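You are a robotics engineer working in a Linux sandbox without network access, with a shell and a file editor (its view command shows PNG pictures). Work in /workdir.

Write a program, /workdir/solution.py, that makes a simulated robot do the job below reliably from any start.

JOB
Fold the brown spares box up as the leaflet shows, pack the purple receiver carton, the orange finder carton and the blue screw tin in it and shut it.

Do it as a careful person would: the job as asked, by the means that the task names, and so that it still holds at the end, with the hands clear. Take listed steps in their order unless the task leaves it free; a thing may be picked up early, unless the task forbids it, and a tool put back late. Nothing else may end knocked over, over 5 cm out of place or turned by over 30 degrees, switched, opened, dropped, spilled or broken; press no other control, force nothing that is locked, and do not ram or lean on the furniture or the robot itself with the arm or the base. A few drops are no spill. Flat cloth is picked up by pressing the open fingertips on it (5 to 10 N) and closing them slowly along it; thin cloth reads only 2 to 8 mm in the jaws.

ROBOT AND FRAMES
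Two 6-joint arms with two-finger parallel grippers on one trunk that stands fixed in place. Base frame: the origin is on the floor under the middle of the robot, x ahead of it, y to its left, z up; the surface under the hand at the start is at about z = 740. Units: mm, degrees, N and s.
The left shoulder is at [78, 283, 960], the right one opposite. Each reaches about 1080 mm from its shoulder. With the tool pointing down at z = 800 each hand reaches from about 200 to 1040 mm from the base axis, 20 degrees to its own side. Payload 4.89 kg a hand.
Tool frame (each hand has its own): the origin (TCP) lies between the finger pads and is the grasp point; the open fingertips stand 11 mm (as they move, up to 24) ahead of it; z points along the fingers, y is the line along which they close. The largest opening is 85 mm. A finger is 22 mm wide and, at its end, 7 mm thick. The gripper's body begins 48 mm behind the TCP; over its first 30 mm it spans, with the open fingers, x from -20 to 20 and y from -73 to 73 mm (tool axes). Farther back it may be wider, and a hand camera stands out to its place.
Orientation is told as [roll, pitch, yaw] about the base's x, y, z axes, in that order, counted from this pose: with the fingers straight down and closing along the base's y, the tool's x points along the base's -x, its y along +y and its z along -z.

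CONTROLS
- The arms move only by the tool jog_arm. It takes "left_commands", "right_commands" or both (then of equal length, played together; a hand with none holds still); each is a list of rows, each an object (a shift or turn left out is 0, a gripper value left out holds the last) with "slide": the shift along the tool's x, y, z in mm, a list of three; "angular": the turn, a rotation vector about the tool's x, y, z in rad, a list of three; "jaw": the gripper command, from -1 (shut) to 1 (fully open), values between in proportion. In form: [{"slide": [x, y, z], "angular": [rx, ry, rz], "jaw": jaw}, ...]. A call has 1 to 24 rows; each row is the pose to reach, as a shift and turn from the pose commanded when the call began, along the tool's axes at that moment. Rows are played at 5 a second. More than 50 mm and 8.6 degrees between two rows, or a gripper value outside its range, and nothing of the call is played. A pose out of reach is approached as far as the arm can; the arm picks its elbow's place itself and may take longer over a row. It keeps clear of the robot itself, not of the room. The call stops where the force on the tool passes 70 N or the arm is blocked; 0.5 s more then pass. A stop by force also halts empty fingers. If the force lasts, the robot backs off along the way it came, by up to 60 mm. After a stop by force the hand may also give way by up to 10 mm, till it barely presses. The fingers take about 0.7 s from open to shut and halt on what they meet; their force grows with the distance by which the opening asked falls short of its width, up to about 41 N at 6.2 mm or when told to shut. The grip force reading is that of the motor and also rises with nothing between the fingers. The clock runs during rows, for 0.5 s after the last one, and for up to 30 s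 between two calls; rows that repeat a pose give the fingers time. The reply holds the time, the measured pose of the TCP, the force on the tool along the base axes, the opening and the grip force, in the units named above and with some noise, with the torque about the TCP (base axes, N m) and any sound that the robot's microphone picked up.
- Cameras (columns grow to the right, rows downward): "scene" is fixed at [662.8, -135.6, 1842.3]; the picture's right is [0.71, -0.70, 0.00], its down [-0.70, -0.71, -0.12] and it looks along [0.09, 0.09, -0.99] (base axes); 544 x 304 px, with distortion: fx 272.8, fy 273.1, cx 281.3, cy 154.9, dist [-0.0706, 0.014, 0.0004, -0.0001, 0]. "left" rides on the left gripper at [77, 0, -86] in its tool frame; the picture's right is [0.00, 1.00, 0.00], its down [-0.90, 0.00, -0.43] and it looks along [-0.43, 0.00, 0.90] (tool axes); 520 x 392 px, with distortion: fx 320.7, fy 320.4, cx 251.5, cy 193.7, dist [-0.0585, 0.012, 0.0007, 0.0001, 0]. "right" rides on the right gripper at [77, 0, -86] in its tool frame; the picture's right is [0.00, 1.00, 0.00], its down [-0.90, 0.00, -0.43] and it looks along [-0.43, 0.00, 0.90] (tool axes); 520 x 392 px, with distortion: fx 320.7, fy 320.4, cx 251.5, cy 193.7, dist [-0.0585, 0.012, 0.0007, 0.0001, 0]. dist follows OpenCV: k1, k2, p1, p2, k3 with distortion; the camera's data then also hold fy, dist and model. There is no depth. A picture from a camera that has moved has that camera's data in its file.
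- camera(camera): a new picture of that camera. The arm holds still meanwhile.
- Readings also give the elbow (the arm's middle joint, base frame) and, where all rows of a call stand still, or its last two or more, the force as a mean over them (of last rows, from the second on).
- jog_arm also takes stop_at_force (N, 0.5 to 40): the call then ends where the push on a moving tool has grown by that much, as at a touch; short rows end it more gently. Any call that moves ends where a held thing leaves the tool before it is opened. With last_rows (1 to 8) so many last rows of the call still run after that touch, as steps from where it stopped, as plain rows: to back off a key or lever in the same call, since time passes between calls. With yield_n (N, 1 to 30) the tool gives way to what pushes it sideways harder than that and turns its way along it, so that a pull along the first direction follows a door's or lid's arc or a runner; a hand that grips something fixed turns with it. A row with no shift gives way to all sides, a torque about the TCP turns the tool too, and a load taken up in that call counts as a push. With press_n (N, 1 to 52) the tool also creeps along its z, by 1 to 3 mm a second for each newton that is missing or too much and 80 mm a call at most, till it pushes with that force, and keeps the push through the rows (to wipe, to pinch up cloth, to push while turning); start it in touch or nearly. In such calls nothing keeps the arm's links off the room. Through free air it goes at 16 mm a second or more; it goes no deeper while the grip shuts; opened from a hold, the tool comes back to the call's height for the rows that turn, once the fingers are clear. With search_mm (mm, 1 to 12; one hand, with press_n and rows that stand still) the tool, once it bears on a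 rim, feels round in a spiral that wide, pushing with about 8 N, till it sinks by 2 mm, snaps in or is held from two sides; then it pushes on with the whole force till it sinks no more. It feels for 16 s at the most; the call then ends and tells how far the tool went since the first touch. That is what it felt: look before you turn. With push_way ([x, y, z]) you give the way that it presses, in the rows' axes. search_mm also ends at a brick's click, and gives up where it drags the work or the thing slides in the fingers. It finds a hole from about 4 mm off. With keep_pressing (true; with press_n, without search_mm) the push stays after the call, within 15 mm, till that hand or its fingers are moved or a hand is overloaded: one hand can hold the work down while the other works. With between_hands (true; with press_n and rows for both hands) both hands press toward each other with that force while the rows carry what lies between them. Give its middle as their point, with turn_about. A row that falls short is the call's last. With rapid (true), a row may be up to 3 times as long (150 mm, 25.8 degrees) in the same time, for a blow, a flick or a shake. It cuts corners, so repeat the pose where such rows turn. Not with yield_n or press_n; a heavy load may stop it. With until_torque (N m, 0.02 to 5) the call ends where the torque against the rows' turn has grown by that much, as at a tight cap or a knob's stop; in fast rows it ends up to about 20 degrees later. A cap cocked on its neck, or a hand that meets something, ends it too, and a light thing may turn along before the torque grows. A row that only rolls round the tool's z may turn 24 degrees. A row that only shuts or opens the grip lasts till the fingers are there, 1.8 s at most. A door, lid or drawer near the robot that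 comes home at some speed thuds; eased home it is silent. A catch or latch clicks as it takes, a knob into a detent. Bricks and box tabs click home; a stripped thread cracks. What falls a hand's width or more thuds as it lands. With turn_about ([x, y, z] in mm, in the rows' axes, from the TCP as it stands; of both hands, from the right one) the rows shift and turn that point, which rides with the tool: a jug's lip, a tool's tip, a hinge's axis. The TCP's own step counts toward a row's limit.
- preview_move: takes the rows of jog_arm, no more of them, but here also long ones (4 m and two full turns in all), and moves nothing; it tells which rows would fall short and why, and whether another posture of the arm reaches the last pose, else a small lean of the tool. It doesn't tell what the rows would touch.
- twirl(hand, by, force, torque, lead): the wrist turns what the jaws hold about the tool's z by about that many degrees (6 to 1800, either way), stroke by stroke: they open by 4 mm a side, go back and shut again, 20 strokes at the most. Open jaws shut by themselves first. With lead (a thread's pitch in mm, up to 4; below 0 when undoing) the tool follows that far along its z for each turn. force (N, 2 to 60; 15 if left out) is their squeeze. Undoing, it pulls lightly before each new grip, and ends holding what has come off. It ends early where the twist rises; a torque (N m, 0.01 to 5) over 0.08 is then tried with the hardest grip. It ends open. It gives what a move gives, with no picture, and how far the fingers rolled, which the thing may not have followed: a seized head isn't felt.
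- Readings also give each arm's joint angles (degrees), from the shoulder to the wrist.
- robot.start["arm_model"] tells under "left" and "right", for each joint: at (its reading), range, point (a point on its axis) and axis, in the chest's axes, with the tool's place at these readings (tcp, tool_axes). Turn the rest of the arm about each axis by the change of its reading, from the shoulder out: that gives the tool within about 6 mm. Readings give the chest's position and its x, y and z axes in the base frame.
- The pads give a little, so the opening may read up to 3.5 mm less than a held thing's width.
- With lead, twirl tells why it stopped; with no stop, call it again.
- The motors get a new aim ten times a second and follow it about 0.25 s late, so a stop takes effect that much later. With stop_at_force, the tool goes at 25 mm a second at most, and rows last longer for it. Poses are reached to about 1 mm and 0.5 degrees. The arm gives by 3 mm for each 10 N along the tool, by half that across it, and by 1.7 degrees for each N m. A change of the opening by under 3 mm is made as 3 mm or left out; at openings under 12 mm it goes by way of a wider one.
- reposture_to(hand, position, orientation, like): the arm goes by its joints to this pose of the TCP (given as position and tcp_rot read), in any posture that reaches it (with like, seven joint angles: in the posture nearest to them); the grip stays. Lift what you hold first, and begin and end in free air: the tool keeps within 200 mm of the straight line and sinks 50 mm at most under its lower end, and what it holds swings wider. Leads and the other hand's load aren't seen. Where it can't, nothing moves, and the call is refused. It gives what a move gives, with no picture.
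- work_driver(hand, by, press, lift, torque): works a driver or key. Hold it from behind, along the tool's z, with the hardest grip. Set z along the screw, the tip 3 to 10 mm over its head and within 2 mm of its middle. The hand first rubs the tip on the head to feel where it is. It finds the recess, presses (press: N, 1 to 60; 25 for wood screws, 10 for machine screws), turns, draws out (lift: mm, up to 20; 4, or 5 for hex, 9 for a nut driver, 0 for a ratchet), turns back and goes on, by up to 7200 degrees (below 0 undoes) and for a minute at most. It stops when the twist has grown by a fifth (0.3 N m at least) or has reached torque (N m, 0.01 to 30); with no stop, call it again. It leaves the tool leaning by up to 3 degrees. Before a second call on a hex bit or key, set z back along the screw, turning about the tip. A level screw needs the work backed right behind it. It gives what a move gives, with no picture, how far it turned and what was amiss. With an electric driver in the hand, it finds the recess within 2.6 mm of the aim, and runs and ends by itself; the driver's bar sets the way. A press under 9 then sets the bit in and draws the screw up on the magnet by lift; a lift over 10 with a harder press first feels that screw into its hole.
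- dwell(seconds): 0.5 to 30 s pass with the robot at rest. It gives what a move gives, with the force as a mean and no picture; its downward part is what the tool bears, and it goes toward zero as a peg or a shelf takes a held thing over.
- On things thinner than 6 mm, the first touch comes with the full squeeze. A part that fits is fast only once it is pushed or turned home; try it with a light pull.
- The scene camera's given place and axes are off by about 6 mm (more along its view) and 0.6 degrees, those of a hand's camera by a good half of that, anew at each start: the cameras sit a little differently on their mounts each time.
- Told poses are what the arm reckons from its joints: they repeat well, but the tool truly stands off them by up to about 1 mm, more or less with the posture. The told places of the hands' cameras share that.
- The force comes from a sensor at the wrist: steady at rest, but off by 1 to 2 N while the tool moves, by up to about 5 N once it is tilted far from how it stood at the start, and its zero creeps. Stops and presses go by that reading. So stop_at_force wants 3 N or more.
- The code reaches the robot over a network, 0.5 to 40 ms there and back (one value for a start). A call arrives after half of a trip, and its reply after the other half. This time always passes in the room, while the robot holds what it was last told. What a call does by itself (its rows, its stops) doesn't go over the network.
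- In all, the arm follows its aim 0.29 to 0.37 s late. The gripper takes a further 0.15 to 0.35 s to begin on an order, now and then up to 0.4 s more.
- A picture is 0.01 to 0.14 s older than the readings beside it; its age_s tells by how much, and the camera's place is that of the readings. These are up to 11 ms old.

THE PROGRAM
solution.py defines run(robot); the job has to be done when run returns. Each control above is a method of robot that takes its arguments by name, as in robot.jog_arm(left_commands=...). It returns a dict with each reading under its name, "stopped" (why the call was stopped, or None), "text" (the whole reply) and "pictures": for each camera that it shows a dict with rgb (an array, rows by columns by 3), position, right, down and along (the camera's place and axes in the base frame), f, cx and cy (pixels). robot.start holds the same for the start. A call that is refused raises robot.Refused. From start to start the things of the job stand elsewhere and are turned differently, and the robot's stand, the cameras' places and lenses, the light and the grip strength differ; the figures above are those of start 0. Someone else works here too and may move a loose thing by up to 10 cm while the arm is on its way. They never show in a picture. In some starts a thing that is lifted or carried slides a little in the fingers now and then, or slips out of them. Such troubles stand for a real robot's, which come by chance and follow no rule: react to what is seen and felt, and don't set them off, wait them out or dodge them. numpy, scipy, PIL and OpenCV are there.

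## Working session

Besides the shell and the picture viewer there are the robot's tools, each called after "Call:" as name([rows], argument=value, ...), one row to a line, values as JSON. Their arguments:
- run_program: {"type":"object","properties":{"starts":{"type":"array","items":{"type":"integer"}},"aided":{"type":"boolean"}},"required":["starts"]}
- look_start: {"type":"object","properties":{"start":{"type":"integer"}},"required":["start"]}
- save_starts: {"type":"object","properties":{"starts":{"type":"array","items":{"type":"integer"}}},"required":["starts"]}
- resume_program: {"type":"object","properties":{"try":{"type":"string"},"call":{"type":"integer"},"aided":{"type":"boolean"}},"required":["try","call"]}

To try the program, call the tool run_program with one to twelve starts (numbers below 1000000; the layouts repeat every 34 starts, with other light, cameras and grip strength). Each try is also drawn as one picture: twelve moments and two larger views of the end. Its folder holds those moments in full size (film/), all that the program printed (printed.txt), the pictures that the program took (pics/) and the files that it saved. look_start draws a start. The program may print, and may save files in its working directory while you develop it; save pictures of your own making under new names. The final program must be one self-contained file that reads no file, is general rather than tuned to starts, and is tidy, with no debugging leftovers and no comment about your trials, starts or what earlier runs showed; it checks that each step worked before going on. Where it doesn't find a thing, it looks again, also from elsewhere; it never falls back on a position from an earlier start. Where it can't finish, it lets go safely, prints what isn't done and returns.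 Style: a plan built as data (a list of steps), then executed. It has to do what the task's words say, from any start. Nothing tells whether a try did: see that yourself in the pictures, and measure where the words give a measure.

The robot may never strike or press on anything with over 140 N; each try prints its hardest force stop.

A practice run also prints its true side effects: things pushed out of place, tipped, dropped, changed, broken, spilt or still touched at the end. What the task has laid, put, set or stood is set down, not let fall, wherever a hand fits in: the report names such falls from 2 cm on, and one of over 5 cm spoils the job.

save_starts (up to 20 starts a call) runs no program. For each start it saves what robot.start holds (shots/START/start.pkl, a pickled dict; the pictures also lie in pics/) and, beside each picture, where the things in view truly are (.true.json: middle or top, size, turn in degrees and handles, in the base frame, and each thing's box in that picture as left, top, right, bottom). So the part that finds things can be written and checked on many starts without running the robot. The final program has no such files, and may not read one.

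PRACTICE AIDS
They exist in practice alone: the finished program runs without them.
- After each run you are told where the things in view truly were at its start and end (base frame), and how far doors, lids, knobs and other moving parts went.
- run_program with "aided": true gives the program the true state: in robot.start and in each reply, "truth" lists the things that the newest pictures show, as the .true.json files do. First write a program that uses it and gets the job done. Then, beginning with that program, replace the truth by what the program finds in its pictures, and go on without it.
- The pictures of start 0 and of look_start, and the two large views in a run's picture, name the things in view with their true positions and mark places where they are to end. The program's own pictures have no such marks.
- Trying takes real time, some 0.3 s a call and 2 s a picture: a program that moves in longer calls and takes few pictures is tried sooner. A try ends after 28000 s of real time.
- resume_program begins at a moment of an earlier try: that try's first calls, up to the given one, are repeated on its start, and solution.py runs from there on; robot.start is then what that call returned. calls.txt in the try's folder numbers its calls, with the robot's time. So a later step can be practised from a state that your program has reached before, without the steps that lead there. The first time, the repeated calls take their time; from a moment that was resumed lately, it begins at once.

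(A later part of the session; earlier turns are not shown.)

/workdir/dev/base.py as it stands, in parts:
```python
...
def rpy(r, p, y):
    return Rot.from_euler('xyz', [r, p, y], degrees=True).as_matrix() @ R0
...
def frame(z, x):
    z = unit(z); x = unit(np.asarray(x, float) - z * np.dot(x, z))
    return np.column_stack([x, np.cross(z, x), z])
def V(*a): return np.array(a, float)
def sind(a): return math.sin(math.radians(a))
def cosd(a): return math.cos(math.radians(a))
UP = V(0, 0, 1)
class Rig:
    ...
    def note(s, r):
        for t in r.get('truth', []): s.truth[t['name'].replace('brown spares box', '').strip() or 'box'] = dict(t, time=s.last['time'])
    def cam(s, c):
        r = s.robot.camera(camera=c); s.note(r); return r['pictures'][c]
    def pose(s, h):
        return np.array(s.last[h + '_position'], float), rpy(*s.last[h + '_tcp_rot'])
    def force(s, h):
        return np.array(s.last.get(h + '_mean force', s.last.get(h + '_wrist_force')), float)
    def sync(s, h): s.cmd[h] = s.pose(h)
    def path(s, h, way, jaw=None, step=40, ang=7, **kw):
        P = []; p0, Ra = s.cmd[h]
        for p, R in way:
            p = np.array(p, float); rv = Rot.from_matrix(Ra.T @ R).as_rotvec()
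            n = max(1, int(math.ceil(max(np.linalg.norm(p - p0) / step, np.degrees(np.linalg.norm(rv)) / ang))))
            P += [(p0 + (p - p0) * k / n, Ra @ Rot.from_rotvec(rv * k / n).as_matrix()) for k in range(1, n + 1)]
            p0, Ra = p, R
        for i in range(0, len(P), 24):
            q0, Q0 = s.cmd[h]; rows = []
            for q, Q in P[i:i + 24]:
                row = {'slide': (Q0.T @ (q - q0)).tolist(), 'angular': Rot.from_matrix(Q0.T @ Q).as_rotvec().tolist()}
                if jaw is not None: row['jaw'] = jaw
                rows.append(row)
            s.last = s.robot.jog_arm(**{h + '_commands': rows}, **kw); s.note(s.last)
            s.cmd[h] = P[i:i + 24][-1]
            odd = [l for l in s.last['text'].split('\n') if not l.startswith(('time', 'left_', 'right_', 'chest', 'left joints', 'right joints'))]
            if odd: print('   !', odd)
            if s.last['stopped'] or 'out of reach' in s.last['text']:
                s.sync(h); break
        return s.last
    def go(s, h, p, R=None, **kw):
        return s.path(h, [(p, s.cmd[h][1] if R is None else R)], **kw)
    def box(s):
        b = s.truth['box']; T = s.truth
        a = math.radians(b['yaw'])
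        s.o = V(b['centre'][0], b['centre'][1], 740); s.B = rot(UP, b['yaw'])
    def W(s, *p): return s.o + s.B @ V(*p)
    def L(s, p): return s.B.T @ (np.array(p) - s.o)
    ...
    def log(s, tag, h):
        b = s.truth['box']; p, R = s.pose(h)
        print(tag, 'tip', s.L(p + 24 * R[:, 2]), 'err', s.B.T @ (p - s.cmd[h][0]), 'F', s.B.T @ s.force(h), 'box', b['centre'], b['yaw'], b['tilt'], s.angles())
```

Call:
run_program(starts=[19], aided=true)

```text
start 19: the program ran to its end; ended at 60 s after 35 calls; force stops 0; side effects: pz box is still touched; picture: runs/007_start19/film.png
truly, at the start (base frame, mm): brown spares box middle [778.0, 56.0, 741.0], turned 178.0 degrees; purple receiver carton middle [867.0, 408.0, 749.0], turned 27.0 degrees; brown spares box inside top [778.0, 54.0, 743.0], turned 178.0 degrees; orange finder carton middle [685.0, 304.0, 749.0], turned 140.0 degrees; blue screw tin middle [878.0, -311.0, 749.0], turned 46.0 degrees; brown spares box right lid wing middle [672.0, -140.0, 741.0], turned to 0.0 degrees (shut 90.0, open 0.0); brown spares box right back ear middle [665.0, -41.0, 741.0], turned to 0.0 degrees (shut 90.0, open 0.0); brown spares box lid middle [772.0, -140.0, 741.0], turned to 0.0 degrees (shut 90.0, open 0.0); brown spares box right side middle [668.0, 59.0, 741.0], turned to 0.0 degrees (shut 90.0, open 0.0); brown spares box back wall middle [775.0, -45.0, 741.0], turned to -0.0 degrees (shut 90.0, open 0.0); brown spares box lid flap middle [769.0, -231.0, 741.0], turned to 0.0 degrees (shut 90.0, open 0.0); brown spares box right front ear middle [671.0, 162.0, 741.0], turned to -0.0 degrees (shut 90.0, open 0.0); brown spares box inner wall middle [783.0, 211.0, 741.0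], turned to 0.0 degrees (shut 90.0, open 0.0); brown spares box left lid wing middle [872.0, -147.0, 741.0], turned to 0.0 degrees (shut 90.0, open 0.0)
truly, at the end (base frame, mm): brown spares box middle [787.0, 58.0, 741.0], turned 180.0 degrees; purple receiver carton middle [867.0, 408.0, 749.0], turned 27.0 degrees; brown spares box inside top [787.0, 56.0, 743.0], turned 180.0 degrees; orange finder carton middle [685.0, 304.0, 749.0], turned 140.0 degrees; blue screw tin middle [878.0, -311.0, 749.0], turned 46.0 degrees; brown spares box front wall middle [787.0, 158.0, 742.0], turned to 0.0 degrees (shut 90.0, open 0.0); brown spares box right side middle [676.0, 58.0, 742.0], turned to 0.9 degrees (shut 90.0, open 0.0); brown spares box wall top middle [787.0, 186.0, 742.0], turned to -0.0 degrees (shut 90.0, open 0.0); brown spares box right back ear middle [676.0, -42.0, 742.0], turned to 0.0 degrees (shut 90.0, open 0.0); brown spares box inner wall middle [787.0, 213.0, 742.0], turned to -0.0 degrees (shut 90.0, open 0.0); brown spares box right front ear middle [677.0, 161.0, 742.0], turned to 0.0 degrees (shut 90.0, open 0.0); brown spares box left front ear middle [898.0, 159.0, 742.0], turned to 0.0 degrees (shut 90.0, open 0.0); brown spares box left side middle [897.0, 57.0, 742.0], turned to 0.0 degrees (shut 90.0, open 0.0); brown spares box back wall middle [786.0, -43.0, 741.0], turned to -0.0 degrees (shut 90.0, open 0.0); brown spares box right lid wing middle [685.0, -141.0, 742.0], turned to 0.0 degrees (shut 90.0, open 0.0); brown spares box left back ear middle [896.0, -43.0, 742.0], turned to -0.0 degrees (shut 90.0, open 0.0)
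truly, parts that move: brown spares box right lid wing turns from 90 (shut) to 0 (open) degrees: 0 at the start, 0 to 0 on the way, 0 at the end; brown spares box right back ear turns from 90 (shut) to 0 (open) degrees: 0 at the start, 0 to 0 on the way, 0 at the end; brown spares box lid turns from 90 (shut) to 0 (open) degrees: 0 at the start, 0 to 0 on the way, 0 at the end; brown spares box right side turns from 90 (shut) to 0 (open) degrees: 0 at the start, 0 to 0.9 on the way, 0.9 at the end; brown spares box back wall turns from 90 (shut) to 0 (open) degrees: -0 at the start, -0 to -0 on the way, -0 at the end; brown spares box lid flap turns from 90 (shut) to 0 (open) degrees: 0 at the start, 0 to 0 on the way, 0 at the end; brown spares box right front ear turns from 90 (shut) to 0 (open) degrees: -0 at the start, -0 to -0 on the way, 0 at the end; brown spares box inner wall turns from 90 (shut) to 0 (open) degrees: 0 at the start, 0 to 0 on the way, -0 at the end
  40.3   0.2] err [-0.4  0.2 -0.4] F [1.7 0.5 0.5] box [785.0, 57.0, 741.0] 179.0 0 
a0 tip [136.9  40.2   0.6] err [0.2 0.1 0. ] F [1.2 0.4 0.2] box [786.0, 58.0, 742.0] 179.0 0 
a3 tip [137.   40.    2.6] err [ 0.4  0.  -0.5] F [-0.1  0.1  0.4] box [787.0, 58.0, 742.0] 180.0 0 rs=1
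a6 tip [136.3  39.7   5.8] err [-0.1 -0.3  0.2] F [ 0.2  0.  -0.2] box [787.0, 58.0, 742.0] 180.0 0 rs=1
a10 tip [136.1  39.8   8.8] err [ 0.1 -0.2 -0.1] F [-0.   0.8 -0.4] box [787.0, 58.0, 742.0] 180.0 0 rs=1
a15 tip [135.1  39.6  13. ] err [ 0.1 -0.5 -0. ] F [-0.2  0.4  0.1] box [787.0, 58.0, 742.0] 180.0 0 rs=1
a20 tip [133.9  40.4  16.5] err [ 0.1  0.3 -0.5] F [ 0.2 -0.1  0. ] box [787.0, 58.0, 742.0] 180.0 0 rs=1
a25 tip [131.9  39.7  20.5] err [-0.3 -0.4 -0.4] F [0.1 0.1 0.2] box [787.0, 58.0, 742.0] 180.0 0 rs=1
a30 tip [129.9  39.2  24.7] err [-0.3 -0.8  0.1] F [ 0.4  0.2 -0.1] box [787.0, 58.0, 742.0] 180.0 0 rs=1
x130 tip [130.1  39.2  24.5] err [ 0.  -0.8 -0.5] F [-0.1  0.3 -0.2] box [787.0, 58.0, 742.0] 180.0 0 rs=1
x120 tip [120.6  39.8  24.7] err [ 0.5 -0.3 -0.3] F [ 0.5 -0.1  0.3] box [787.0, 58.0, 742.0] 180.0 0 rs=1
x110 tip [109.5  39.8  24.9] err [-0.6 -0.3 -0.1] F [ 0.2  0.2 -0.1] box [787.0, 58.0, 742.0] 180.0 0 rs=1
x100 tip [100.1  39.7  24.8] err [-0.  -0.4 -0.2] F [-0.1  0.3 -0.1] box [787.0, 58.0, 742.0] 180.0 0 rs=1
x90 tip [90.5 39.3 24.9] err [ 0.4 -0.7 -0.1] F [0.3 0.1 0.2] box [787.0, 58.0, 742.0] 180.0 0 rs=1
x80 tip [79.9 40.1 24.8] err [-0.2  0.  -0.2] F [-0.1  0.1  0.2] box [787.0, 58.0, 742.0] 180.0 0 rs=1
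x70 tip [70.2 39.3 25.1] err [ 0.1 -0.7  0.1] F [0.1 0.3 0.3] box [787.0, 58.0, 742.0] 180.0 0 rs=1
x90 tip [89.7 39.4 24.8] err [-0.4 -0.6 -0.2] F [-0.4 -0.1  0. ] box [787.0, 58.0, 742.0] 180.0 0 rs=1
x100 tip [100.2  39.6  24.7] err [ 0.1 -0.5 -0.3] F [-0.1 -0.   0.1] box [787.0, 58.0, 742.0] 180.0 0 rs=1
x110 tip [109.8  39.5  24.9] err [-0.3 -0.5 -0.1] F [-0.6  0.6  0.1] box [787.0, 58.0, 742.0] 180.0 0 rs=1
x130 tip [130.1  39.9  25.2] err [-0.  -0.1  0.2] F [-0.1  0.3  0. ] box [787.0, 58.0, 742.0] 180.0 0 rs=1
wait tip [130.   39.9  25.3] err [-0.1 -0.1  0.3] F [-0.2  0.2  0.1] box [787.0, 58.0, 742.0] 180.0 0 rs=1
wait tip [130.   39.9  25.3] err [-0.1 -0.1  0.3] F [-0.2  0.2  0.1] box [787.0, 58.0, 742.0] 180.0 0 rs=1
wait tip [130.1  39.9  25.3] err [-0.  -0.1  0.3] F [-0.2  0.2  0.1] box [787.0, 58.0, 741.0] 180.0 0 rs=1
hold tip [  0.3 -55.4   5.1] err [ 0.1 -0.2  4.1] F [ 0.3 -0.6  2.8] box [787.0, 58.0, 741.0] 180.0 0 rs=1
```

```bash
cd /workdir; head -14 runs/007_start19/printed.txt | cut -c1-300; cat runs/007_start19/calls.txt | head -14
```

```text
   ! ["stopped in row 6 (left hand): the force on the tool changed by as much as was asked; the commanded pose now lies on the row's line, as far along as the tool got"]
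touch tip [  0.2 -55.2   5. ] err [0. 0. 0.] F [ 0.1 -1.   2.2] box [778.0, 56.0, 742.0] 178.0 0 
press tip [  0.3 -55.3   4.4] err [ 0.1 -0.1  3.3] F [ 2.1 -0.8  8.6] box [778.0, 56.0, 741.0] 178.0 0 
over tip [154.6  41.    6. ] err [-0.3  0.9 -2. ] F [-0.3  0.2 -0.1] box [778.0, 56.0, 741.0] 178.0 0 
   ! ["stopped in row 6 (right hand): the force on the tool changed by as much as was asked; the commanded pose now lies on the row's line, as far along as the tool got"]
table tip [155.1  40.9  -0.4] err [0. 0. 0.] F [ 0.  -0.1  0.2] box [778.0, 56.0, 741.0] 178.0 0 
up tip [152.4  40.2   0.5] err [ 0.3  0.1 -0.1] F [0.1 0.1 0.2] box [778.0, 56.0, 741.0] 178.0 0 
edge tip [137.7  40.3   0.2] err [-0.4  0.2 -0.4] F [1.7 0.5 0.5] box [785.0, 57.0, 741.0] 179.0 0 
a0 tip [136.9  40.2   0.6] err [0.2 0.1 0. ] F [1.2 0.4 0.2] box [786.0, 58.0, 742.0] 179.0 0 
a3 tip [137.   40.    2.6] err [ 0.4  0.  -0.5] F [-0.1  0.1  0.4] box [787.0, 58.0, 742.0] 180.0 0 rs=1
a6 tip [136.3  39.7   5.8] err [-0.1 -0.3  0.2] F [ 0.2  0.  -0.2] box [787.0, 58.0, 742.0] 180.0 0 rs=1
a10 tip [136.1  39.8   8.8] err [ 0.1 -0.2 -0.1] F [-0.   0.8 -0.4] box [787.0, 58.0, 742.0] 180.0 0 rs=1
a15 tip [135.1  39.6  13. ] err [ 0.1 -0.5 -0. ] F [-0.2  0.4  0.1] box [787.0, 58.0, 742.0] 180.0 0 rs=1
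a20 tip [133.9  40.4  16.5] err [ 0.1  0.3 -0.5] F [ 0.2 -0.1  0. ] box [787.0, 58.0, 742.0] 180.0 0 rs=1
1 1.6 s jog_arm
2 4.1 s jog_arm
3 4.1 s camera
4 7.3 s jog_arm
5 9.1 s jog_arm
6 9.9 s jog_arm
7 14.2 s jog_arm
8 15.2 s jog_arm
9 17.0 s jog_arm
10 17.8 s jog_arm
11 20.0 s jog_arm
12 20.9 s jog_arm
13 22.8 s jog_arm
14 23.8 s jog_arm
```

```bash
cd /workdir; cat dev/base.py > solution.py; cat >> solution.py <<'E'
def run(robot):
    g = Rig(robot)
    g.go('left',[600,450,1050],rpy(0,0,0),jaw=-1)
    g.go('right',[600,-450,1050],rpy(0,0,0),jaw=-1)
    g.cam('scene'); g.box(); B=g.B; W=g.W
    Rl=B@frame([0,sind(30),-cosd(30)],[1,0,0])
    tip=lambda p,R: (p-24*R[:,2],R)
    g.go('left',*tip(W(0,-55,12),Rl))
    g.path('left',[g.cmd['left']]*6,press_n=25,keep_pressing=True,push_way=(Rl.T@-UP).tolist()); g.log('press','left')
    Rr=B@frame([0,0,-1],[1,0,0])
    g.go('right',*tip(W(155,20,60),Rr))
    g.go('right',*tip(W(155,20,8),Rr)); g.log('over','right')
    g.go('right',*tip(W(155,20,-5),Rr),step=2,stop_at_force=3); g.log('table','right')
    z=g.L(g.pose('right')[0])[2]-24
    g.go('right',*tip(W(152,20,z+1),Rr)); g.log('up','right')
    g.go('right',*tip(W(138,20,z+1),Rr),step=2,stop_at_force=4); g.log('edge','right');g.log('hold','left')
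    x=g.L(g.pose('right')[0])[0]
    for a in (0,3,6,10,15,20,25,30):
        g.go('right',*tip(W(x-1-48*(1-cosd(a)),20,z+1+48*sind(a)),Rr),step=2); g.log('a%d'%a,'right')
    g.cam('right')
    for xx in (130,120,110,100,90,80,70):
        g.go('right',*tip(W(xx,20,25),Rr),step=4); g.log('x%d'%xx,'right')
    for xx in (90,100,110,130):
        g.go('right',*tip(W(xx,20,25),Rr),step=4); g.log('x%d'%xx,'right')
    g.cam('right')
    for k in range(2):
        g.last=robot.dwell(seconds=5); g.note(g.last); g.log('wait','right')
    g.log('hold','left')
E
```

```text
(no output)
```

Call:
run_program(starts=[19], aided=true)

```text
start 19: the program ran to its end; ended at 54 s after 33 calls; force stops 0; side effects: pz box is still touched; picture: runs/008_start19/film.png
truly, at the start (base frame, mm): brown spares box middle [778.0, 56.0, 741.0], turned 178.0 degrees; purple receiver carton middle [867.0, 408.0, 749.0], turned 27.0 degrees; brown spares box inside top [778.0, 54.0, 743.0], turned 178.0 degrees; orange finder carton middle [685.0, 304.0, 749.0], turned 140.0 degrees; blue screw tin middle [878.0, -311.0, 749.0], turned 46.0 degrees; brown spares box right lid wing middle [672.0, -140.0, 741.0], turned to 0.0 degrees (shut 90.0, open 0.0); brown spares box right back ear middle [665.0, -41.0, 741.0], turned to 0.0 degrees (shut 90.0, open 0.0); brown spares box lid middle [772.0, -140.0, 741.0], turned to 0.0 degrees (shut 90.0, open 0.0); brown spares box right side middle [668.0, 59.0, 741.0], turned to 0.0 degrees (shut 90.0, open 0.0); brown spares box back wall middle [775.0, -45.0, 741.0], turned to -0.0 degrees (shut 90.0, open 0.0); brown spares box lid flap middle [769.0, -231.0, 741.0], turned to 0.0 degrees (shut 90.0, open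 0.0); brown spares box right front ear middle [671.0, 162.0, 741.0], turned to -0.0 degrees (shut 90.0, open 0.0); brown spares box inner wall middle [783.0, 211.0, 741.0], turned to 0.0 degrees (shut 90.0, open 0.0); brown spares box left lid wing middle [872.0, -147.0, 741.0], turned to 0.0 degrees (shut 90.0, open 0.0)
truly, at the end (base frame, mm): brown spares box middle [780.0, 56.0, 741.0], turned 178.0 degrees; purple receiver carton middle [867.0, 408.0, 749.0], turned 27.0 degrees; brown spares box inside top [780.0, 54.0, 743.0], turned 178.0 degrees; orange finder carton middle [685.0, 304.0, 749.0], turned 140.0 degrees; blue screw tin middle [878.0, -311.0, 749.0], turned 46.0 degrees; brown spares box front wall middle [783.0, 157.0, 742.0], turned to 0.0 degrees (shut 90.0, open 0.0); brown spares box right side middle [670.0, 59.0, 742.0], turned to 0.1 degrees (shut 90.0, open 0.0); brown spares box wall top middle [784.0, 184.0, 742.0], turned to -0.0 degrees (shut 90.0, open 0.0); brown spares box inner wall middle [784.0, 211.0, 742.0], turned to -0.0 degrees (shut 90.0, open 0.0); brown spares box right back ear middle [667.0, -41.0, 742.0], turned to 0.0 degrees (shut 90.0, open 0.0); brown spares box right front ear middle [673.0, 161.0, 742.0], turned to 0.0 degrees (shut 90.0, open 0.0); brown spares box left front ear middle [894.0, 155.0, 742.0], turned to 0.0 degrees (shut 90.0, open 0.0); brown spares box left side middle [891.0, 53.0, 742.0], turned to 0.0 degrees (shut 90.0, open 0.0); brown spares box back wall middle [777.0, -45.0, 741.0], turned to 0.0 degrees (shut 90.0, open 0.0); brown spares box right lid wing middle [674.0, -141.0, 742.0], turned to 0.0 degrees (shut 90.0, open 0.0); brown spares box left back ear middle [888.0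, -47.0, 742.0], turned to 0.0 degrees (shut 90.0, open 0.0)
truly, parts that move: brown spares box right lid wing turns from 90 (shut) to 0 (open) degrees: 0 at the start, 0 to 0 on the way, 0 at the end; brown spares box right back ear turns from 90 (shut) to 0 (open) degrees: 0 at the start, 0 to 0 on the way, 0 at the end; brown spares box lid turns from 90 (shut) to 0 (open) degrees: 0 at the start, 0 to 0 on the way, -0 at the end; brown spares box right side turns from 90 (shut) to 0 (open) degrees: 0 at the start, 0 to 0.1 on the way, 0.1 at the end; brown spares box back wall turns from 90 (shut) to 0 (open) degrees: -0 at the start, -0 to -0 on the way, 0 at the end; brown spares box lid flap turns from 90 (shut) to 0 (open) degrees: 0 at the start, 0 to 0 on the way, 0 at the end; brown spares box right front ear turns from 90 (shut) to 0 (open) degrees: -0 at the start, -0 to -0 on the way, 0 at the end; brown spares box inner wall turns from 90 (shut) to 0 (open) degrees: 0 at the start, 0 to 0 on the way, -0 at the end
 the commanded pose now lies on the row's line, as far along as the tool got"]
edge tip [144.7  20.    0.9] err [0. 0. 0.] F [-0.2  0.4  0. ] box [780.0, 56.0, 741.0] 178.0 0 
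hold tip [ -1.6 -55.5   3.4] err [-1.4 -0.7 -8.7] F [ 3.3 -1.1 23.4] box [780.0, 56.0, 741.0] 178.0 0 
a0 tip [144.2  19.4   0.3] err [ 0.4 -0.6 -0.4] F [-0.1  0.1 -0.1] box [780.0, 56.0, 741.0] 178.0 0 
a3 tip [143.9  19.5   2.6] err [ 0.3 -0.5 -0.6] F [-0.1  0.4  0.4] box [780.0, 56.0, 741.0] 178.0 0 
a6 tip [143.2  19.1   5.4] err [-0.3 -0.8 -0.3] F [-0.4 -0.2  0.3] box [780.0, 56.0, 741.0] 178.0 0 
a10 tip [142.7  19.7   9. ] err [-0.3 -0.2 -0. ] F [ 0.   0.  -0.4] box [780.0, 56.0, 741.0] 178.0 0 
a15 tip [141.6  19.4  12.9] err [-0.5 -0.5 -0.2] F [ 0.1  0.5 -0.3] box [780.0, 56.0, 741.0] 178.0 0 
a20 tip [140.6  20.   16.8] err [-0.2  0.1 -0.3] F [-0.1 -0.   0.1] box [780.0, 56.0, 741.0] 178.0 0 
a25 tip [139.5  19.7  21. ] err [ 0.3 -0.2  0. ] F [0.3 0.1 0.3] box [780.0, 56.0, 741.0] 178.0 0 
a30 tip [137.  20.  24.] err [-0.3  0.1 -0.7] F [ 0.2 -0.1  0. ] box [780.0, 56.0, 741.0] 178.0 0 
x130 tip [130.2  19.3  24.8] err [ 0.2 -0.6 -0.2] F [0.5 0.2 0.2] box [780.0, 56.0, 741.0] 178.0 0 
x120 tip [120.   19.5  25.2] err [-0.  -0.4  0.2] F [ 0.2  0.1 -0.1] box [780.0, 56.0, 741.0] 178.0 0 
x110 tip [110.4  19.7  24.5] err [ 0.4 -0.2 -0.5] F [ 0.  -0.1  0.3] box [780.0, 56.0, 741.0] 178.0 0 
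x100 tip [100.2  20.   24.7] err [ 0.2  0.1 -0.3] F [ 0.2  0.4 -0.1] box [780.0, 56.0, 741.0] 178.0 0 
x90 tip [89.6 19.7 24.8] err [-0.4 -0.3 -0.2] F [-0.   0.5  0.3] box [780.0, 56.0, 741.0] 178.0 0 
x80 tip [80.3 20.  24.5] err [ 0.2  0.1 -0.5] F [-0.   0.3  0.4] box [780.0, 56.0, 741.0] 178.0 0 
x70 tip [70.1 20.2 24.9] err [ 0.   0.3 -0.1] F [0.2 0.2 0.2] box [780.0, 56.0, 741.0] 178.0 0 
x90 tip [90.3 20.1 24.9] err [ 0.3  0.2 -0.1] F [-0.4  0.1  0.1] box [780.0, 56.0, 741.0] 178.0 0 
x100 tip [99.9 19.9 25.2] err [-0.1 -0.   0.2] F [-0.1  0.1  0. ] box [780.0, 56.0, 741.0] 178.0 0 
x110 tip [110.1  20.   25. ] err [0.1 0.1 0. ] F [ 0.   0.  -0.1] box [780.0, 56.0, 741.0] 178.0 0 
x130 tip [130.3  19.4  24.4] err [ 0.3 -0.5 -0.6] F [-0.   0.1  0.2] box [780.0, 56.0, 741.0] 178.0 0 
wait tip [130.3  19.3  24.5] err [ 0.3 -0.6 -0.5] F [-0.  -0.   0.2] box [780.0, 56.0, 741.0] 178.0 0 
wait tip [130.3  19.3  24.5] err [ 0.3 -0.6 -0.5] F [-0.  -0.   0.2] box [780.0, 56.0, 741.0] 178.0 0 
hold tip [ -1.7 -55.4   3.3] err [-1.5 -0.6 -8.8] F [ 1.9 -1.  25.1] box [780.0, 56.0, 741.0] 178.0 0
```

```bash
cd /workdir; head -11 $(ls -d runs/*start19 | tail -1)/printed.txt | cut -c1-300
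```

```text
press tip [ -0.1 -55.3   3.5] err [-0.  -0.4 -8.6] F [ 4.6 -1.2 15.7] box [778.0, 56.0, 741.0] 178.0 0 
over tip [155.4  20.2   7.9] err [ 0.4  0.2 -0.1] F [0.1 0.5 0.1] box [778.0, 56.0, 741.0] 178.0 0 
   ! ["stopped in row 7 (right hand): the force on the tool changed by as much as was asked; the commanded pose now lies on the row's line, as far along as the tool got"]
table tip [155.7  20.1  -0.3] err [0. 0. 0.] F [0.2 0.1 0.1] box [778.0, 56.0, 741.0] 178.0 0 
up tip [152.1  19.9   0.7] err [ 0.1 -0.2  0. ] F [0.1 0.2 0.5] box [779.0, 56.0, 741.0] 178.0 0 
   ! ["stopped in row 7 (right hand): the force on the tool changed by as much as was asked; the commanded pose now lies on the row's line, as far along as the tool got"]
edge tip [144.7  20.    0.9] err [0. 0. 0.] F [-0.2  0.4  0. ] box [780.0, 56.0, 741.0] 178.0 0 
hold tip [ -1.6 -55.5   3.4] err [-1.4 -0.7 -8.7] F [ 3.3 -1.1 23.4] box [780.0, 56.0, 741.0] 178.0 0 
a0 tip [144.2  19.4   0.3] err [ 0.4 -0.6 -0.4] F [-0.1  0.1 -0.1] box [780.0, 56.0, 741.0] 178.0 0 
a3 tip [143.9  19.5   2.6] err [ 0.3 -0.5 -0.6] F [-0.1  0.4  0.4] box [780.0, 56.0, 741.0] 178.0 0 
a6 tip [143.2  19.1   5.4] err [-0.3 -0.8 -0.3] F [-0.4 -0.2  0.3] box [780.0, 56.0, 741.0] 178.0 0 
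```

```bash
cd /workdir; cat dev/base.py > solution.py; cat >> solution.py <<'E'
def run(robot):
    g = Rig(robot)
    g.go('left',[600,450,1050],rpy(0,0,0),jaw=-1)
    g.go('right',[600,-450,1050],rpy(0,0,0),jaw=-1)
    g.cam('scene'); g.box(); B=g.B; W=g.W
    Rl=B@frame([0,sind(30),-cosd(30)],[1,0,0])
    tip=lambda p,R: (p-24*R[:,2],R)
    g.go('left',*tip(W(0,-55,10),Rl))
    g.path('left',[g.cmd['left']]*8,press_n=30,keep_pressing=True,push_way=(Rl.T@-UP).tolist()); g.log('press','left')
    Rr=B@frame([0,0,-1],[1,0,0])
    g.go('right',*tip(W(155,0,60),Rr))
    g.go('right',*tip(W(155,0,8),Rr))
    g.go('right',*tip(W(155,0,-5),Rr),step=2,stop_at_force=3); g.log('table','right')
    z=g.L(g.pose('right')[0])[2]-24
    g.go('right',*tip(W(149,0,z+1),Rr)); g.log('up','right')
    kw=dict(press_n=6,push_way=[-1,0,0])
    g.path('right',[g.cmd['right']]*5,**kw); g.log('edge','right'); g.sync('right')
    for a in range(7):
        g.go('right',g.cmd['right'][0]+V(0,0,3),step=1,**kw); g.log('a%d'%a,'right'); g.sync('right')
    g.cam('right')
    for xx in (130,120,110,100,90,80,70):
        g.go('right',*tip(W(xx,0,22),Rr),step=4); g.log('x%d'%xx,'right')
    for xx in (90,100,110,130):
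        g.go('right',*tip(W(xx,0,22),Rr),step=4); g.log('x%d'%xx,'right')
    g.cam('right')
    for k in range(2):
        g.last=robot.dwell(seconds=5); g.note(g.last); g.log('wait','right')
    g.log('hold','left')
E
sed -i "s/if odd: print('   !', odd)/if odd: print('   !', [l[:110] for l in odd])/" dev/base.py solution.py
```

```text
(no output)
```

Call:
run_program(starts=[19], aided=true)

```text
start 19: the program ran to its end; ended at 55 s after 32 calls; force stops 0; side effects: pz box is still touched; picture: runs/009_start19/film.png
truly, at the start (base frame, mm): brown spares box middle [778.0, 56.0, 741.0], turned 178.0 degrees; purple receiver carton middle [867.0, 408.0, 749.0], turned 27.0 degrees; brown spares box inside top [778.0, 54.0, 743.0], turned 178.0 degrees; orange finder carton middle [685.0, 304.0, 749.0], turned 140.0 degrees; blue screw tin middle [878.0, -311.0, 749.0], turned 46.0 degrees; brown spares box right lid wing middle [672.0, -140.0, 741.0], turned to 0.0 degrees (shut 90.0, open 0.0); brown spares box right back ear middle [665.0, -41.0, 741.0], turned to 0.0 degrees (shut 90.0, open 0.0); brown spares box lid middle [772.0, -140.0, 741.0], turned to 0.0 degrees (shut 90.0, open 0.0); brown spares box right side middle [668.0, 59.0, 741.0], turned to 0.0 degrees (shut 90.0, open 0.0); brown spares box back wall middle [775.0, -45.0, 741.0], turned to -0.0 degrees (shut 90.0, open 0.0); brown spares box lid flap middle [769.0, -231.0, 741.0], turned to 0.0 degrees (shut 90.0, open 0.0); brown spares box right front ear middle [671.0, 162.0, 741.0], turned to -0.0 degrees (shut 90.0, open 0.0); brown spares box inner wall middle [783.0, 211.0, 741.0], turned to 0.0 degrees (shut 90.0, open 0.0); brown spares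 box left lid wing middle [872.0, -147.0, 741.0], turned to 0.0 degrees (shut 90.0, open 0.0)
truly, at the end (base frame, mm): brown spares box middle [781.0, 56.0, 741.0], turned 178.0 degrees; purple receiver carton middle [867.0, 408.0, 749.0], turned 27.0 degrees; brown spares box inside top [781.0, 54.0, 743.0], turned 178.0 degrees; orange finder carton middle [685.0, 304.0, 749.0], turned 140.0 degrees; blue screw tin middle [878.0, -311.0, 749.0], turned 46.0 degrees; brown spares box front wall middle [784.0, 157.0, 742.0], turned to 0.0 degrees (shut 90.0, open 0.0); brown spares box right side middle [670.0, 59.0, 742.0], turned to 0.9 degrees (shut 90.0, open 0.0); brown spares box wall top middle [784.0, 184.0, 742.0], turned to -0.0 degrees (shut 90.0, open 0.0); brown spares box inner wall middle [785.0, 211.0, 742.0], turned to -0.0 degrees (shut 90.0, open 0.0); brown spares box right back ear middle [667.0, -41.0, 742.0], turned to 0.0 degrees (shut 90.0, open 0.0); brown spares box right front ear middle [673.0, 162.0, 742.0], turned to 0.0 degrees (shut 90.0, open 0.0); brown spares box left front ear middle [894.0, 155.0, 742.0], turned to 0.0 degrees (shut 90.0, open 0.0); brown spares box left side middle [891.0, 53.0, 742.0], turned to 0.0 degrees (shut 90.0, open 0.0); brown spares box back wall middle [778.0, -45.0, 741.0], turned to 0.0 degrees (shut 90.0, open 0.0); brown spares box left back ear middle [888.0, -48.0, 742.0], turned to 0.0 degrees (shut 90.0, open 0.0); brown spares box right lid wing middle [674.0, -140.0, 742.0], turned to 0.0 degrees (shut 90.0, open 0.0)
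truly, parts that move: brown spares box right lid wing turns from 90 (shut) to 0 (open) degrees: 0 at the start, 0 to 0 on the way, 0 at the end; brown spares box right back ear turns from 90 (shut) to 0 (open) degrees: 0 at the start, 0 to 0 on the way, 0 at the end; brown spares box lid turns from 90 (shut) to 0 (open) degrees: 0 at the start, 0 to 0 on the way, -0 at the end; brown spares box right side turns from 90 (shut) to 0 (open) degrees: 0 at the start, 0 to 4.7 on the way, 0.9 at the end; brown spares box back wall turns from 90 (shut) to 0 (open) degrees: -0 at the start, -0 to -0 on the way, 0 at the end; brown spares box lid flap turns from 90 (shut) to 0 (open) degrees: 0 at the start, 0 to 0 on the way, 0 at the end; brown spares box right front ear turns from 90 (shut) to 0 (open) degrees: -0 at the start, -0 to -0 on the way, 0 at the end; brown spares box inner wall turns from 90 (shut) to 0 (open) degrees: 0 at the start, 0 to 0 on the way, -0 at the end
manded pose now l']
table tip [154.6  -0.1  -0.5] err [0. 0. 0.] F [0.5 0.4 2.2] box [779.0, 56.0, 741.0] 178.0 0 
up tip [149.5  -0.2   0.5] err [ 0.5 -0.3  0. ] F [0.4 0.3 0. ] box [779.0, 56.0, 741.0] 178.0 0 
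edge tip [143.5   0.2   0.2] err [-5.7  0.1 -0.3] F [2.3 0.4 0.4] box [780.0, 56.0, 741.0] 178.0 0 
a0 tip [143.4   0.2   1.8] err [-0.1 -0.  -1.4] F [ 5.6  2.4 -0.3] box [780.0, 56.0, 741.0] 178.0 0 rs=2
a1 tip [143.4  -0.3   4.7] err [ 0.  -0.5 -0.1] F [ 5.8  1.5 -0.9] box [780.0, 56.0, 741.0] 178.0 0 rs=5
a2 tip [140.1  -0.1   8.8] err [-3.1  0.3  1.1] F [ 0.   0.  -0.1] box [780.0, 56.0, 741.0] 178.0 0 rs=1
a3 tip [134.2   0.2  12.6] err [-5.9  0.3  0.8] F [ 0.2  0.4 -0.1] box [780.0, 56.0, 741.0] 178.0 0 rs=1
a4 tip [129.2  -0.2  15.2] err [-5.  -0.5 -0.4] F [ 0.3  0.2 -0.2] box [780.0, 56.0, 741.0] 178.0 0 rs=1
a5 tip [124.1  -0.4  18.2] err [-5.1 -0.2  0. ] F [-0.1  0.1 -0.1] box [780.0, 56.0, 741.0] 178.0 0 rs=1
a6 tip [118.3  -0.   21. ] err [-5.8  0.4 -0.2] F [-0.3 -0.   0. ] box [780.0, 56.0, 741.0] 178.0 0 rs=1
x130 tip [129.9   0.3  22. ] err [-0.1  0.2  0. ] F [0.1 0.1 0.4] box [780.0, 56.0, 741.0] 178.0 0 rs=1
x120 tip [120.2   0.2  22.6] err [0.2 0.2 0.6] F [0.4 0.  0.1] box [780.0, 56.0, 741.0] 178.0 0 rs=1
x110 tip [110.3   0.1  21.9] err [ 0.3  0.  -0.1] F [0.4 0.1 0. ] box [780.0, 56.0, 741.0] 178.0 0 rs=1
x100 tip [100.3  -0.1  22.4] err [ 0.3 -0.1  0.4] F [0.  0.  0.7] box [780.0, 56.0, 741.0] 178.0 0 rs=1
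x90 tip [90.4 -0.2 22.5] err [ 0.4 -0.2  0.5] F [0.  0.  0.2] box [780.0, 56.0, 741.0] 178.0 0 rs=1
x80 tip [79.9  0.1 22.4] err [-0.1  0.1  0.4] F [-0.1 -0.3  0.4] box [780.0, 56.0, 741.0] 178.0 0 rs=1
x70 tip [70.8 -0.1 22.4] err [ 0.7 -0.1  0.4] F [-0.1  0.3  0.5] box [780.0, 56.0, 741.0] 178.0 0 rs=1
x90 tip [89.7  0.1 22. ] err [-0.3  0.   0. ] F [-0.2 -0.   0.1] box [780.0, 56.0, 741.0] 178.0 0 rs=1
x100 tip [100.    0.4  22.4] err [0.  0.4 0.4] F [-0.1  0.3  0.2] box [780.0, 56.0, 741.0] 178.0 0 rs=1
x110 tip [110.2  -0.6  22.5] err [ 0.2 -0.6  0.5] F [-0.1 -0.   0.2] box [780.0, 56.0, 741.0] 178.0 0 rs=1
x130 tip [130.3  -0.1  22.4] err [0.3 0.  0.4] F [-0.3 -0.1  0.2] box [780.0, 56.0, 741.0] 178.0 0 rs=1
wait tip [130.1  -0.   22.3] err [0.1 0.1 0.3] F [-0.1  0.2  0.2] box [781.0, 56.0, 741.0] 178.0 0 rs=1
wait tip [130.1  -0.   22.3] err [0.1 0.1 0.3] F [-0.1  0.2  0.2] box [781.0, 56.0, 741.0] 178.0 0 rs=1
hold tip [ -2.1 -55.3   3.4] err [-1.9 -0.5 -6.8] F [ 3.8 -0.8 28.8] box [781.0, 56.0, 741.0] 178.0 0 rs=1
```

```bash
cd /workdir; head -14 $(ls -d runs/*start19 | tail -1)/printed.txt | cut -c1-300
```

```text
press tip [  0.  -55.1   3.4] err [ 0.1 -0.3 -6.8] F [ 7.1 -1.1 21.5] box [778.0, 56.0, 741.0] 178.0 0 
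   ! ['stopped in row 7 (right hand): the force on the tool changed by as much as was asked; the commanded pose now l']
table tip [154.6  -0.1  -0.5] err [0. 0. 0.] F [0.5 0.4 2.2] box [779.0, 56.0, 741.0] 178.0 0 
up tip [149.5  -0.2   0.5] err [ 0.5 -0.3  0. ] F [0.4 0.3 0. ] box [779.0, 56.0, 741.0] 178.0 0 
edge tip [143.5   0.2   0.2] err [-5.7  0.1 -0.3] F [2.3 0.4 0.4] box [780.0, 56.0, 741.0] 178.0 0 
a0 tip [143.4   0.2   1.8] err [-0.1 -0.  -1.4] F [ 5.6  2.4 -0.3] box [780.0, 56.0, 741.0] 178.0 0 rs=2
a1 tip [143.4  -0.3   4.7] err [ 0.  -0.5 -0.1] F [ 5.8  1.5 -0.9] box [780.0, 56.0, 741.0] 178.0 0 rs=5
a2 tip [140.1  -0.1   8.8] err [-3.1  0.3  1.1] F [ 0.   0.  -0.1] box [780.0, 56.0, 741.0] 178.0 0 rs=1
a3 tip [134.2   0.2  12.6] err [-5.9  0.3  0.8] F [ 0.2  0.4 -0.1] box [780.0, 56.0, 741.0] 178.0 0 rs=1
a4 tip [129.2  -0.2  15.2] err [-5.  -0.5 -0.4] F [ 0.3  0.2 -0.2] box [780.0, 56.0, 741.0] 178.0 0 rs=1
a5 tip [124.1  -0.4  18.2] err [-5.1 -0.2  0. ] F [-0.1  0.1 -0.1] box [780.0, 56.0, 741.0] 178.0 0 rs=1
a6 tip [118.3  -0.   21. ] err [-5.8  0.4 -0.2] F [-0.3 -0.   0. ] box [780.0, 56.0, 741.0] 178.0 0 rs=1
x130 tip [129.9   0.3  22. ] err [-0.1  0.2  0. ] F [0.1 0.1 0.4] box [780.0, 56.0, 741.0] 178.0 0 rs=1
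x120 tip [120.2   0.2  22.6] err [0.2 0.2 0.6] F [0.4 0.  0.1] box [780.0, 56.0, 741.0] 178.0 0 rs=1
```

```bash
cd /workdir; cat dev/base.py > solution.py; cat >> solution.py <<'E'
def run(robot):
    g = Rig(robot)
    g.go('left',[600,450,1050],rpy(0,0,0),jaw=-1)
    g.go('right',[600,-450,1050],rpy(0,0,0),jaw=-1)
    g.cam('scene'); g.box(); B=g.B; W=g.W
    Rl=B@frame([0,sind(30),-cosd(30)],[1,0,0])
    tip=lambda p,R: (p-24*R[:,2],R)
    g.go('left',*tip(W(0,-55,10),Rl))
    g.path('left',[g.cmd['left']]*8,press_n=40,keep_pressing=True,push_way=(Rl.T@-UP).tolist()); g.log('press','left')
    Rr=B@frame([0,0,-1],[1,0,0])
    g.go('right',*tip(W(155,0,60),Rr))
    g.go('right',*tip(W(155,0,8),Rr))
    g.go('right',*tip(W(149,0,0.3),Rr),step=3); g.log('up','right')
    kw=dict(press_n=14,push_way=[-1,0,0])
    g.path('right',[g.cmd['right']]*8,**kw); g.log('edge','right')
    p=g.pose('right')[0]; print(g.last['text'])
    g.sync('right')
    g.path('right',[(p+B@V(-48*(1-cosd(a)),0,48*sind(a)),Rr) for a in (3,6,9,12,15,18,21,24)],**kw); g.log('lift','right'); g.sync('right')
    g.cam('right')
    g.go('right',g.cmd['right'][0]+B@V(15,0,0)); g.log('off','right')
    g.go('right',*tip(W(160,0,0.5),Rr),step=5)
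    for xx in (145,140,135,130):
        g.go('right',*tip(W(xx,0,0.5),Rr),step=4); g.log('x%d'%xx,'right')
    g.log('hold','left')
E
```

```text
(no output)
```

Call:
run_program(starts=[19], aided=true)

```text
start 19: the program ran to its end; ended at 29 s after 17 calls; force stops 0; side effects: pz box is still touched; pz box right side is still touched; picture: runs/010_start19/film.png
truly, at the start (base frame, mm): brown spares box middle [778.0, 56.0, 741.0], turned 178.0 degrees; purple receiver carton middle [867.0, 408.0, 749.0], turned 27.0 degrees; brown spares box inside top [778.0, 54.0, 743.0], turned 178.0 degrees; orange finder carton middle [685.0, 304.0, 749.0], turned 140.0 degrees; blue screw tin middle [878.0, -311.0, 749.0], turned 46.0 degrees; brown spares box right lid wing middle [672.0, -140.0, 741.0], turned to 0.0 degrees (shut 90.0, open 0.0); brown spares box right back ear middle [665.0, -41.0, 741.0], turned to 0.0 degrees (shut 90.0, open 0.0); brown spares box lid middle [772.0, -140.0, 741.0], turned to 0.0 degrees (shut 90.0, open 0.0); brown spares box right side middle [668.0, 59.0, 741.0], turned to 0.0 degrees (shut 90.0, open 0.0); brown spares box back wall middle [775.0, -45.0, 741.0], turned to -0.0 degrees (shut 90.0, open 0.0); brown spares box lid flap middle [769.0, -231.0, 741.0], turned to 0.0 degrees (shut 90.0, open 0.0); brown spares box right front ear middle [671.0, 162.0, 741.0], turned to -0.0 degrees (shut 90.0, open 0.0); brown spares box inner wall middle [783.0, 211.0, 741.0], turned to 0.0 degrees (shut 90.0, open 0.0); brown spares box left lid wing middle [872.0, -147.0, 741.0], turned to 0.0 degrees (shut 90.0, open 0.0)
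truly, at the end (base frame, mm): brown spares box middle [786.0, 57.0, 741.0], turned 179.0 degrees; purple receiver carton middle [867.0, 408.0, 749.0], turned 27.0 degrees; brown spares box inside top [786.0, 55.0, 743.0], turned 179.0 degrees; orange finder carton middle [685.0, 304.0, 749.0], turned 140.0 degrees; blue screw tin middle [878.0, -311.0, 749.0], turned 46.0 degrees; brown spares box front wall middle [787.0, 158.0, 742.0], turned to 0.0 degrees (shut 90.0, open 0.0); brown spares box right side middle [675.0, 58.0, 741.0], turned to -0.0 degrees (shut 90.0, open 0.0); brown spares box wall top middle [787.0, 185.0, 742.0], turned to -0.0 degrees (shut 90.0, open 0.0); brown spares box inner wall middle [787.0, 212.0, 742.0], turned to -0.0 degrees (shut 90.0, open 0.0); brown spares box right back ear middle [674.0, -42.0, 742.0], turned to 0.0 degrees (shut 90.0, open 0.0); brown spares box right front ear middle [676.0, 161.0, 742.0], turned to 0.0 degrees (shut 90.0, open 0.0); brown spares box left front ear middle [897.0, 158.0, 742.0], turned to 0.0 degrees (shut 90.0, open 0.0); brown spares box left side middle [896.0, 56.0, 742.0], turned to 0.0 degrees (shut 90.0, open 0.0); brown spares box back wall middle [784.0, -44.0, 741.0], turned to 0.0 degrees (shut 90.0, open 0.0); brown spares box left back ear middle [895.0, -45.0, 742.0], turned to 0.0 degrees (shut 90.0, open 0.0); brown spares box right lid wing middle [683.0, -141.0, 742.0], turned to 0.0 degrees (shut 90.0, open 0.0)
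truly, parts that move: brown spares box right lid wing turns from 90 (shut) to 0 (open) degrees: 0 at the start, 0 to 0 on the way, 0 at the end; brown spares box right back ear turns from 90 (shut) to 0 (open) degrees: 0 at the start, 0 to 0 on the way, 0 at the end; brown spares box lid turns from 90 (shut) to 0 (open) degrees: 0 at the start, 0 to 0 on the way, -0 at the end; brown spares box right side turns from 90 (shut) to 0 (open) degrees: 0 at the start, 0 to 1.1 on the way, -0 at the end; brown spares box back wall turns from 90 (shut) to 0 (open) degrees: -0 at the start, -0 to -0 on the way, 0 at the end; brown spares box lid flap turns from 90 (shut) to 0 (open) degrees: 0 at the start, 0 to 0 on the way, 0 at the end; brown spares box right front ear turns from 90 (shut) to 0 (open) degrees: -0 at the start, -0 to -0 on the way, 0 at the end; brown spares box inner wall turns from 90 (shut) to 0 (open) degrees: 0 at the start, 0 to 0 on the way, -0 at the end
press tip [  0.  -55.1   3.2] err [ 0.1 -0.4 -7. ] F [ 8.7 -0.9 27.5] box [778.0, 56.0, 741.0] 178.0 0 
up tip [149.   -0.4  -0.1] err [ 0.  -0.4 -0.4] F [0.1 0.5 0.1] box [779.0, 56.0, 741.0] 178.0 0 
edge tip [141.2  -0.3   0. ] err [-8.1 -0.4 -0.3] F [9.1 2.3 2.3] box [783.0, 56.0, 741.0] 179.0 0 
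time: 20.1
left_position: [783.5, 124.1, 763.8]
left_tcp_rot: [-30.9, -0.7, -1.9]
left_wrist_force: [-1.5, 2.1, 38.1]
left_mean force: [-5.39, 1.83, 38.17]
left_still pressing with: 40
left_wrist_torque: [-0.32, 0.1, 0.11]
left_opening: 0.0
left_grasp_force: 19.2
left_joint angles: [2.9, 52.0, 0.0, 78.2, 131.4, 59.1, 1.1]
left_elbow: [394.1, 396.2, 1222.0]
right_position: [637.2, 61.3, 764.0]
right_tcp_rot: [-0.3, 0.7, -1.9]
right_wrist_force: [-12.7, -3.1, 3.4]
right_mean force: [-9.21, -2.01, 2.33]
right_wrist_torque: [-0.08, 0.29, -0.01]
right_opening: 0.0
right_grasp_force: 13.6
right_joint angles: [29.5, 49.8, 0.0, 75.7, 124.7, 89.9, 31.4]
right_elbow: [339.1, -253.8, 1234.0]
right joints allow a turn about the tool's z of: [140.0, -200.0]
chest position: [-1.0, -0.2, 960.0]
chest axes: [[1.0, 0.0, 0.0013], [0.0, 1.0, 0.0002], [-0.0013, -0.0002, 1.0]]
lift tip [131.9  -0.8  19.5] err [-4.5 -0.2 -0. ] F [-0.2  0.2  0.2] box [783.0, 56.0, 741.0] 179.0 0 rs=1
off tip [147.4  -0.2  19.6] err [0.5 0.6 0.1] F [-0.1 -0.2  0. ] box [783.0, 56.0, 741.0] 179.0 0 rs=1
x145 tip [145.1   0.2   1. ] err [0.1 0.2 0.5] F [-0.   0.2  0.4] box [783.0, 56.0, 741.0] 179.0 0 rs=1
x140 tip [140.8   0.7   0.4] err [ 0.8  0.6 -0.1] F [ 0.9 -0.6  0.5] box [783.0, 56.0, 741.0] 179.0 0 rs=1
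x135 tip [140.6   0.7   0.1] err [ 5.3  0.6 -0.4] F [14.1  2.8  1.6] box [783.0, 56.0, 741.0] 179.0 0 
x130 tip [138.    1.1  -0.2] err [ 7.5  0.9 -0.7] F [20.4  5.8  4.8] box [786.0, 57.0, 741.0] 179.0 0 
hold tip [ -5.4 -56.6   3.4] err [-5.  -1.9 -6.8] F [-4.4 -2.7 38.2] box [786.0, 57.0, 741.0] 179.0 0
```

```bash
cd /workdir; cat dev/base.py > solution.py; cat >> solution.py <<'E'
def run(robot):
    g = Rig(robot)
    g.go('left',[600,450,1050],rpy(0,0,0),jaw=-1)
    g.go('right',[600,-450,1050],rpy(0,0,0),jaw=-1)
    g.cam('scene'); g.box(); B=g.B; W=g.W
    Rl=B@frame([0,sind(30),-cosd(30)],[1,0,0])
    tip=lambda p,R: (p-24*R[:,2],R)
    g.go('left',*tip(W(0,-55,10),Rl))
    g.path('left',[g.cmd['left']]*8,press_n=40,keep_pressing=True,push_way=(Rl.T@-UP).tolist())
    Rr=B@frame([0,0,-1],[1,0,0])
    g.go('right',*tip(W(155,0,60),Rr))
    g.go('right',*tip(W(155,0,8),Rr))
    g.go('right',*tip(W(149,0,0.5),Rr),step=3)
    kw=dict(press_n=12,push_way=[-1,0,0])
    g.path('right',[g.cmd['right']]*10,**kw); g.log('edge','right');g.sync('right')
    for a in range(8):
        p=g.cmd['right'][0]+V(0,0,1.5)
        g.path('right',[(p,Rr)]*2,**kw); g.log('a%d'%a,'right'); g.sync('right')
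        if g.last['right_position'] and abs((B.T@g.force('right'))[0])<2: break
    g.go('right',*tip(W(155,0,40),Rr))
    g.box()
    Rr=B@frame([-sind(6),0,-cosd(6)],[0,1,0]); s=np.sign(Rr[:,1]@B[:,0])
    pad=lambda p,R: (p-11*R[:,2]-s*42.5*R[:,1],R)
    g.go('right',*pad(W(145,0,40),Rr),jaw=1)
    g.go('right',*pad(W(145,0,8),Rr))
    g.go('right',*pad(W(145,0,-4),Rr),step=2,stop_at_force=3); g.sync('right'); g.log('table','right')
    g.go('right',g.cmd['right'][0]+B@V(-6,0,0.7),step=3)
    kw=dict(press_n=12,push_way=(Rr.T@-B[:,0]).tolist())
    g.path('right',[g.cmd['right']]*10,**kw); g.log('edge','right');g.sync('right')
    for a in range(12):
        p=g.cmd['right'][0]+V(0,0,1.5+a*.2)
        g.path('right',[(p,Rr)]*2,**kw); g.log('a%d'%a,'right'); g.sync('right')
        if g.last['right_position'] and abs((B.T@g.force('right'))[0])<2: break
    g.cam('right')
E
```

```text
(no output)
```

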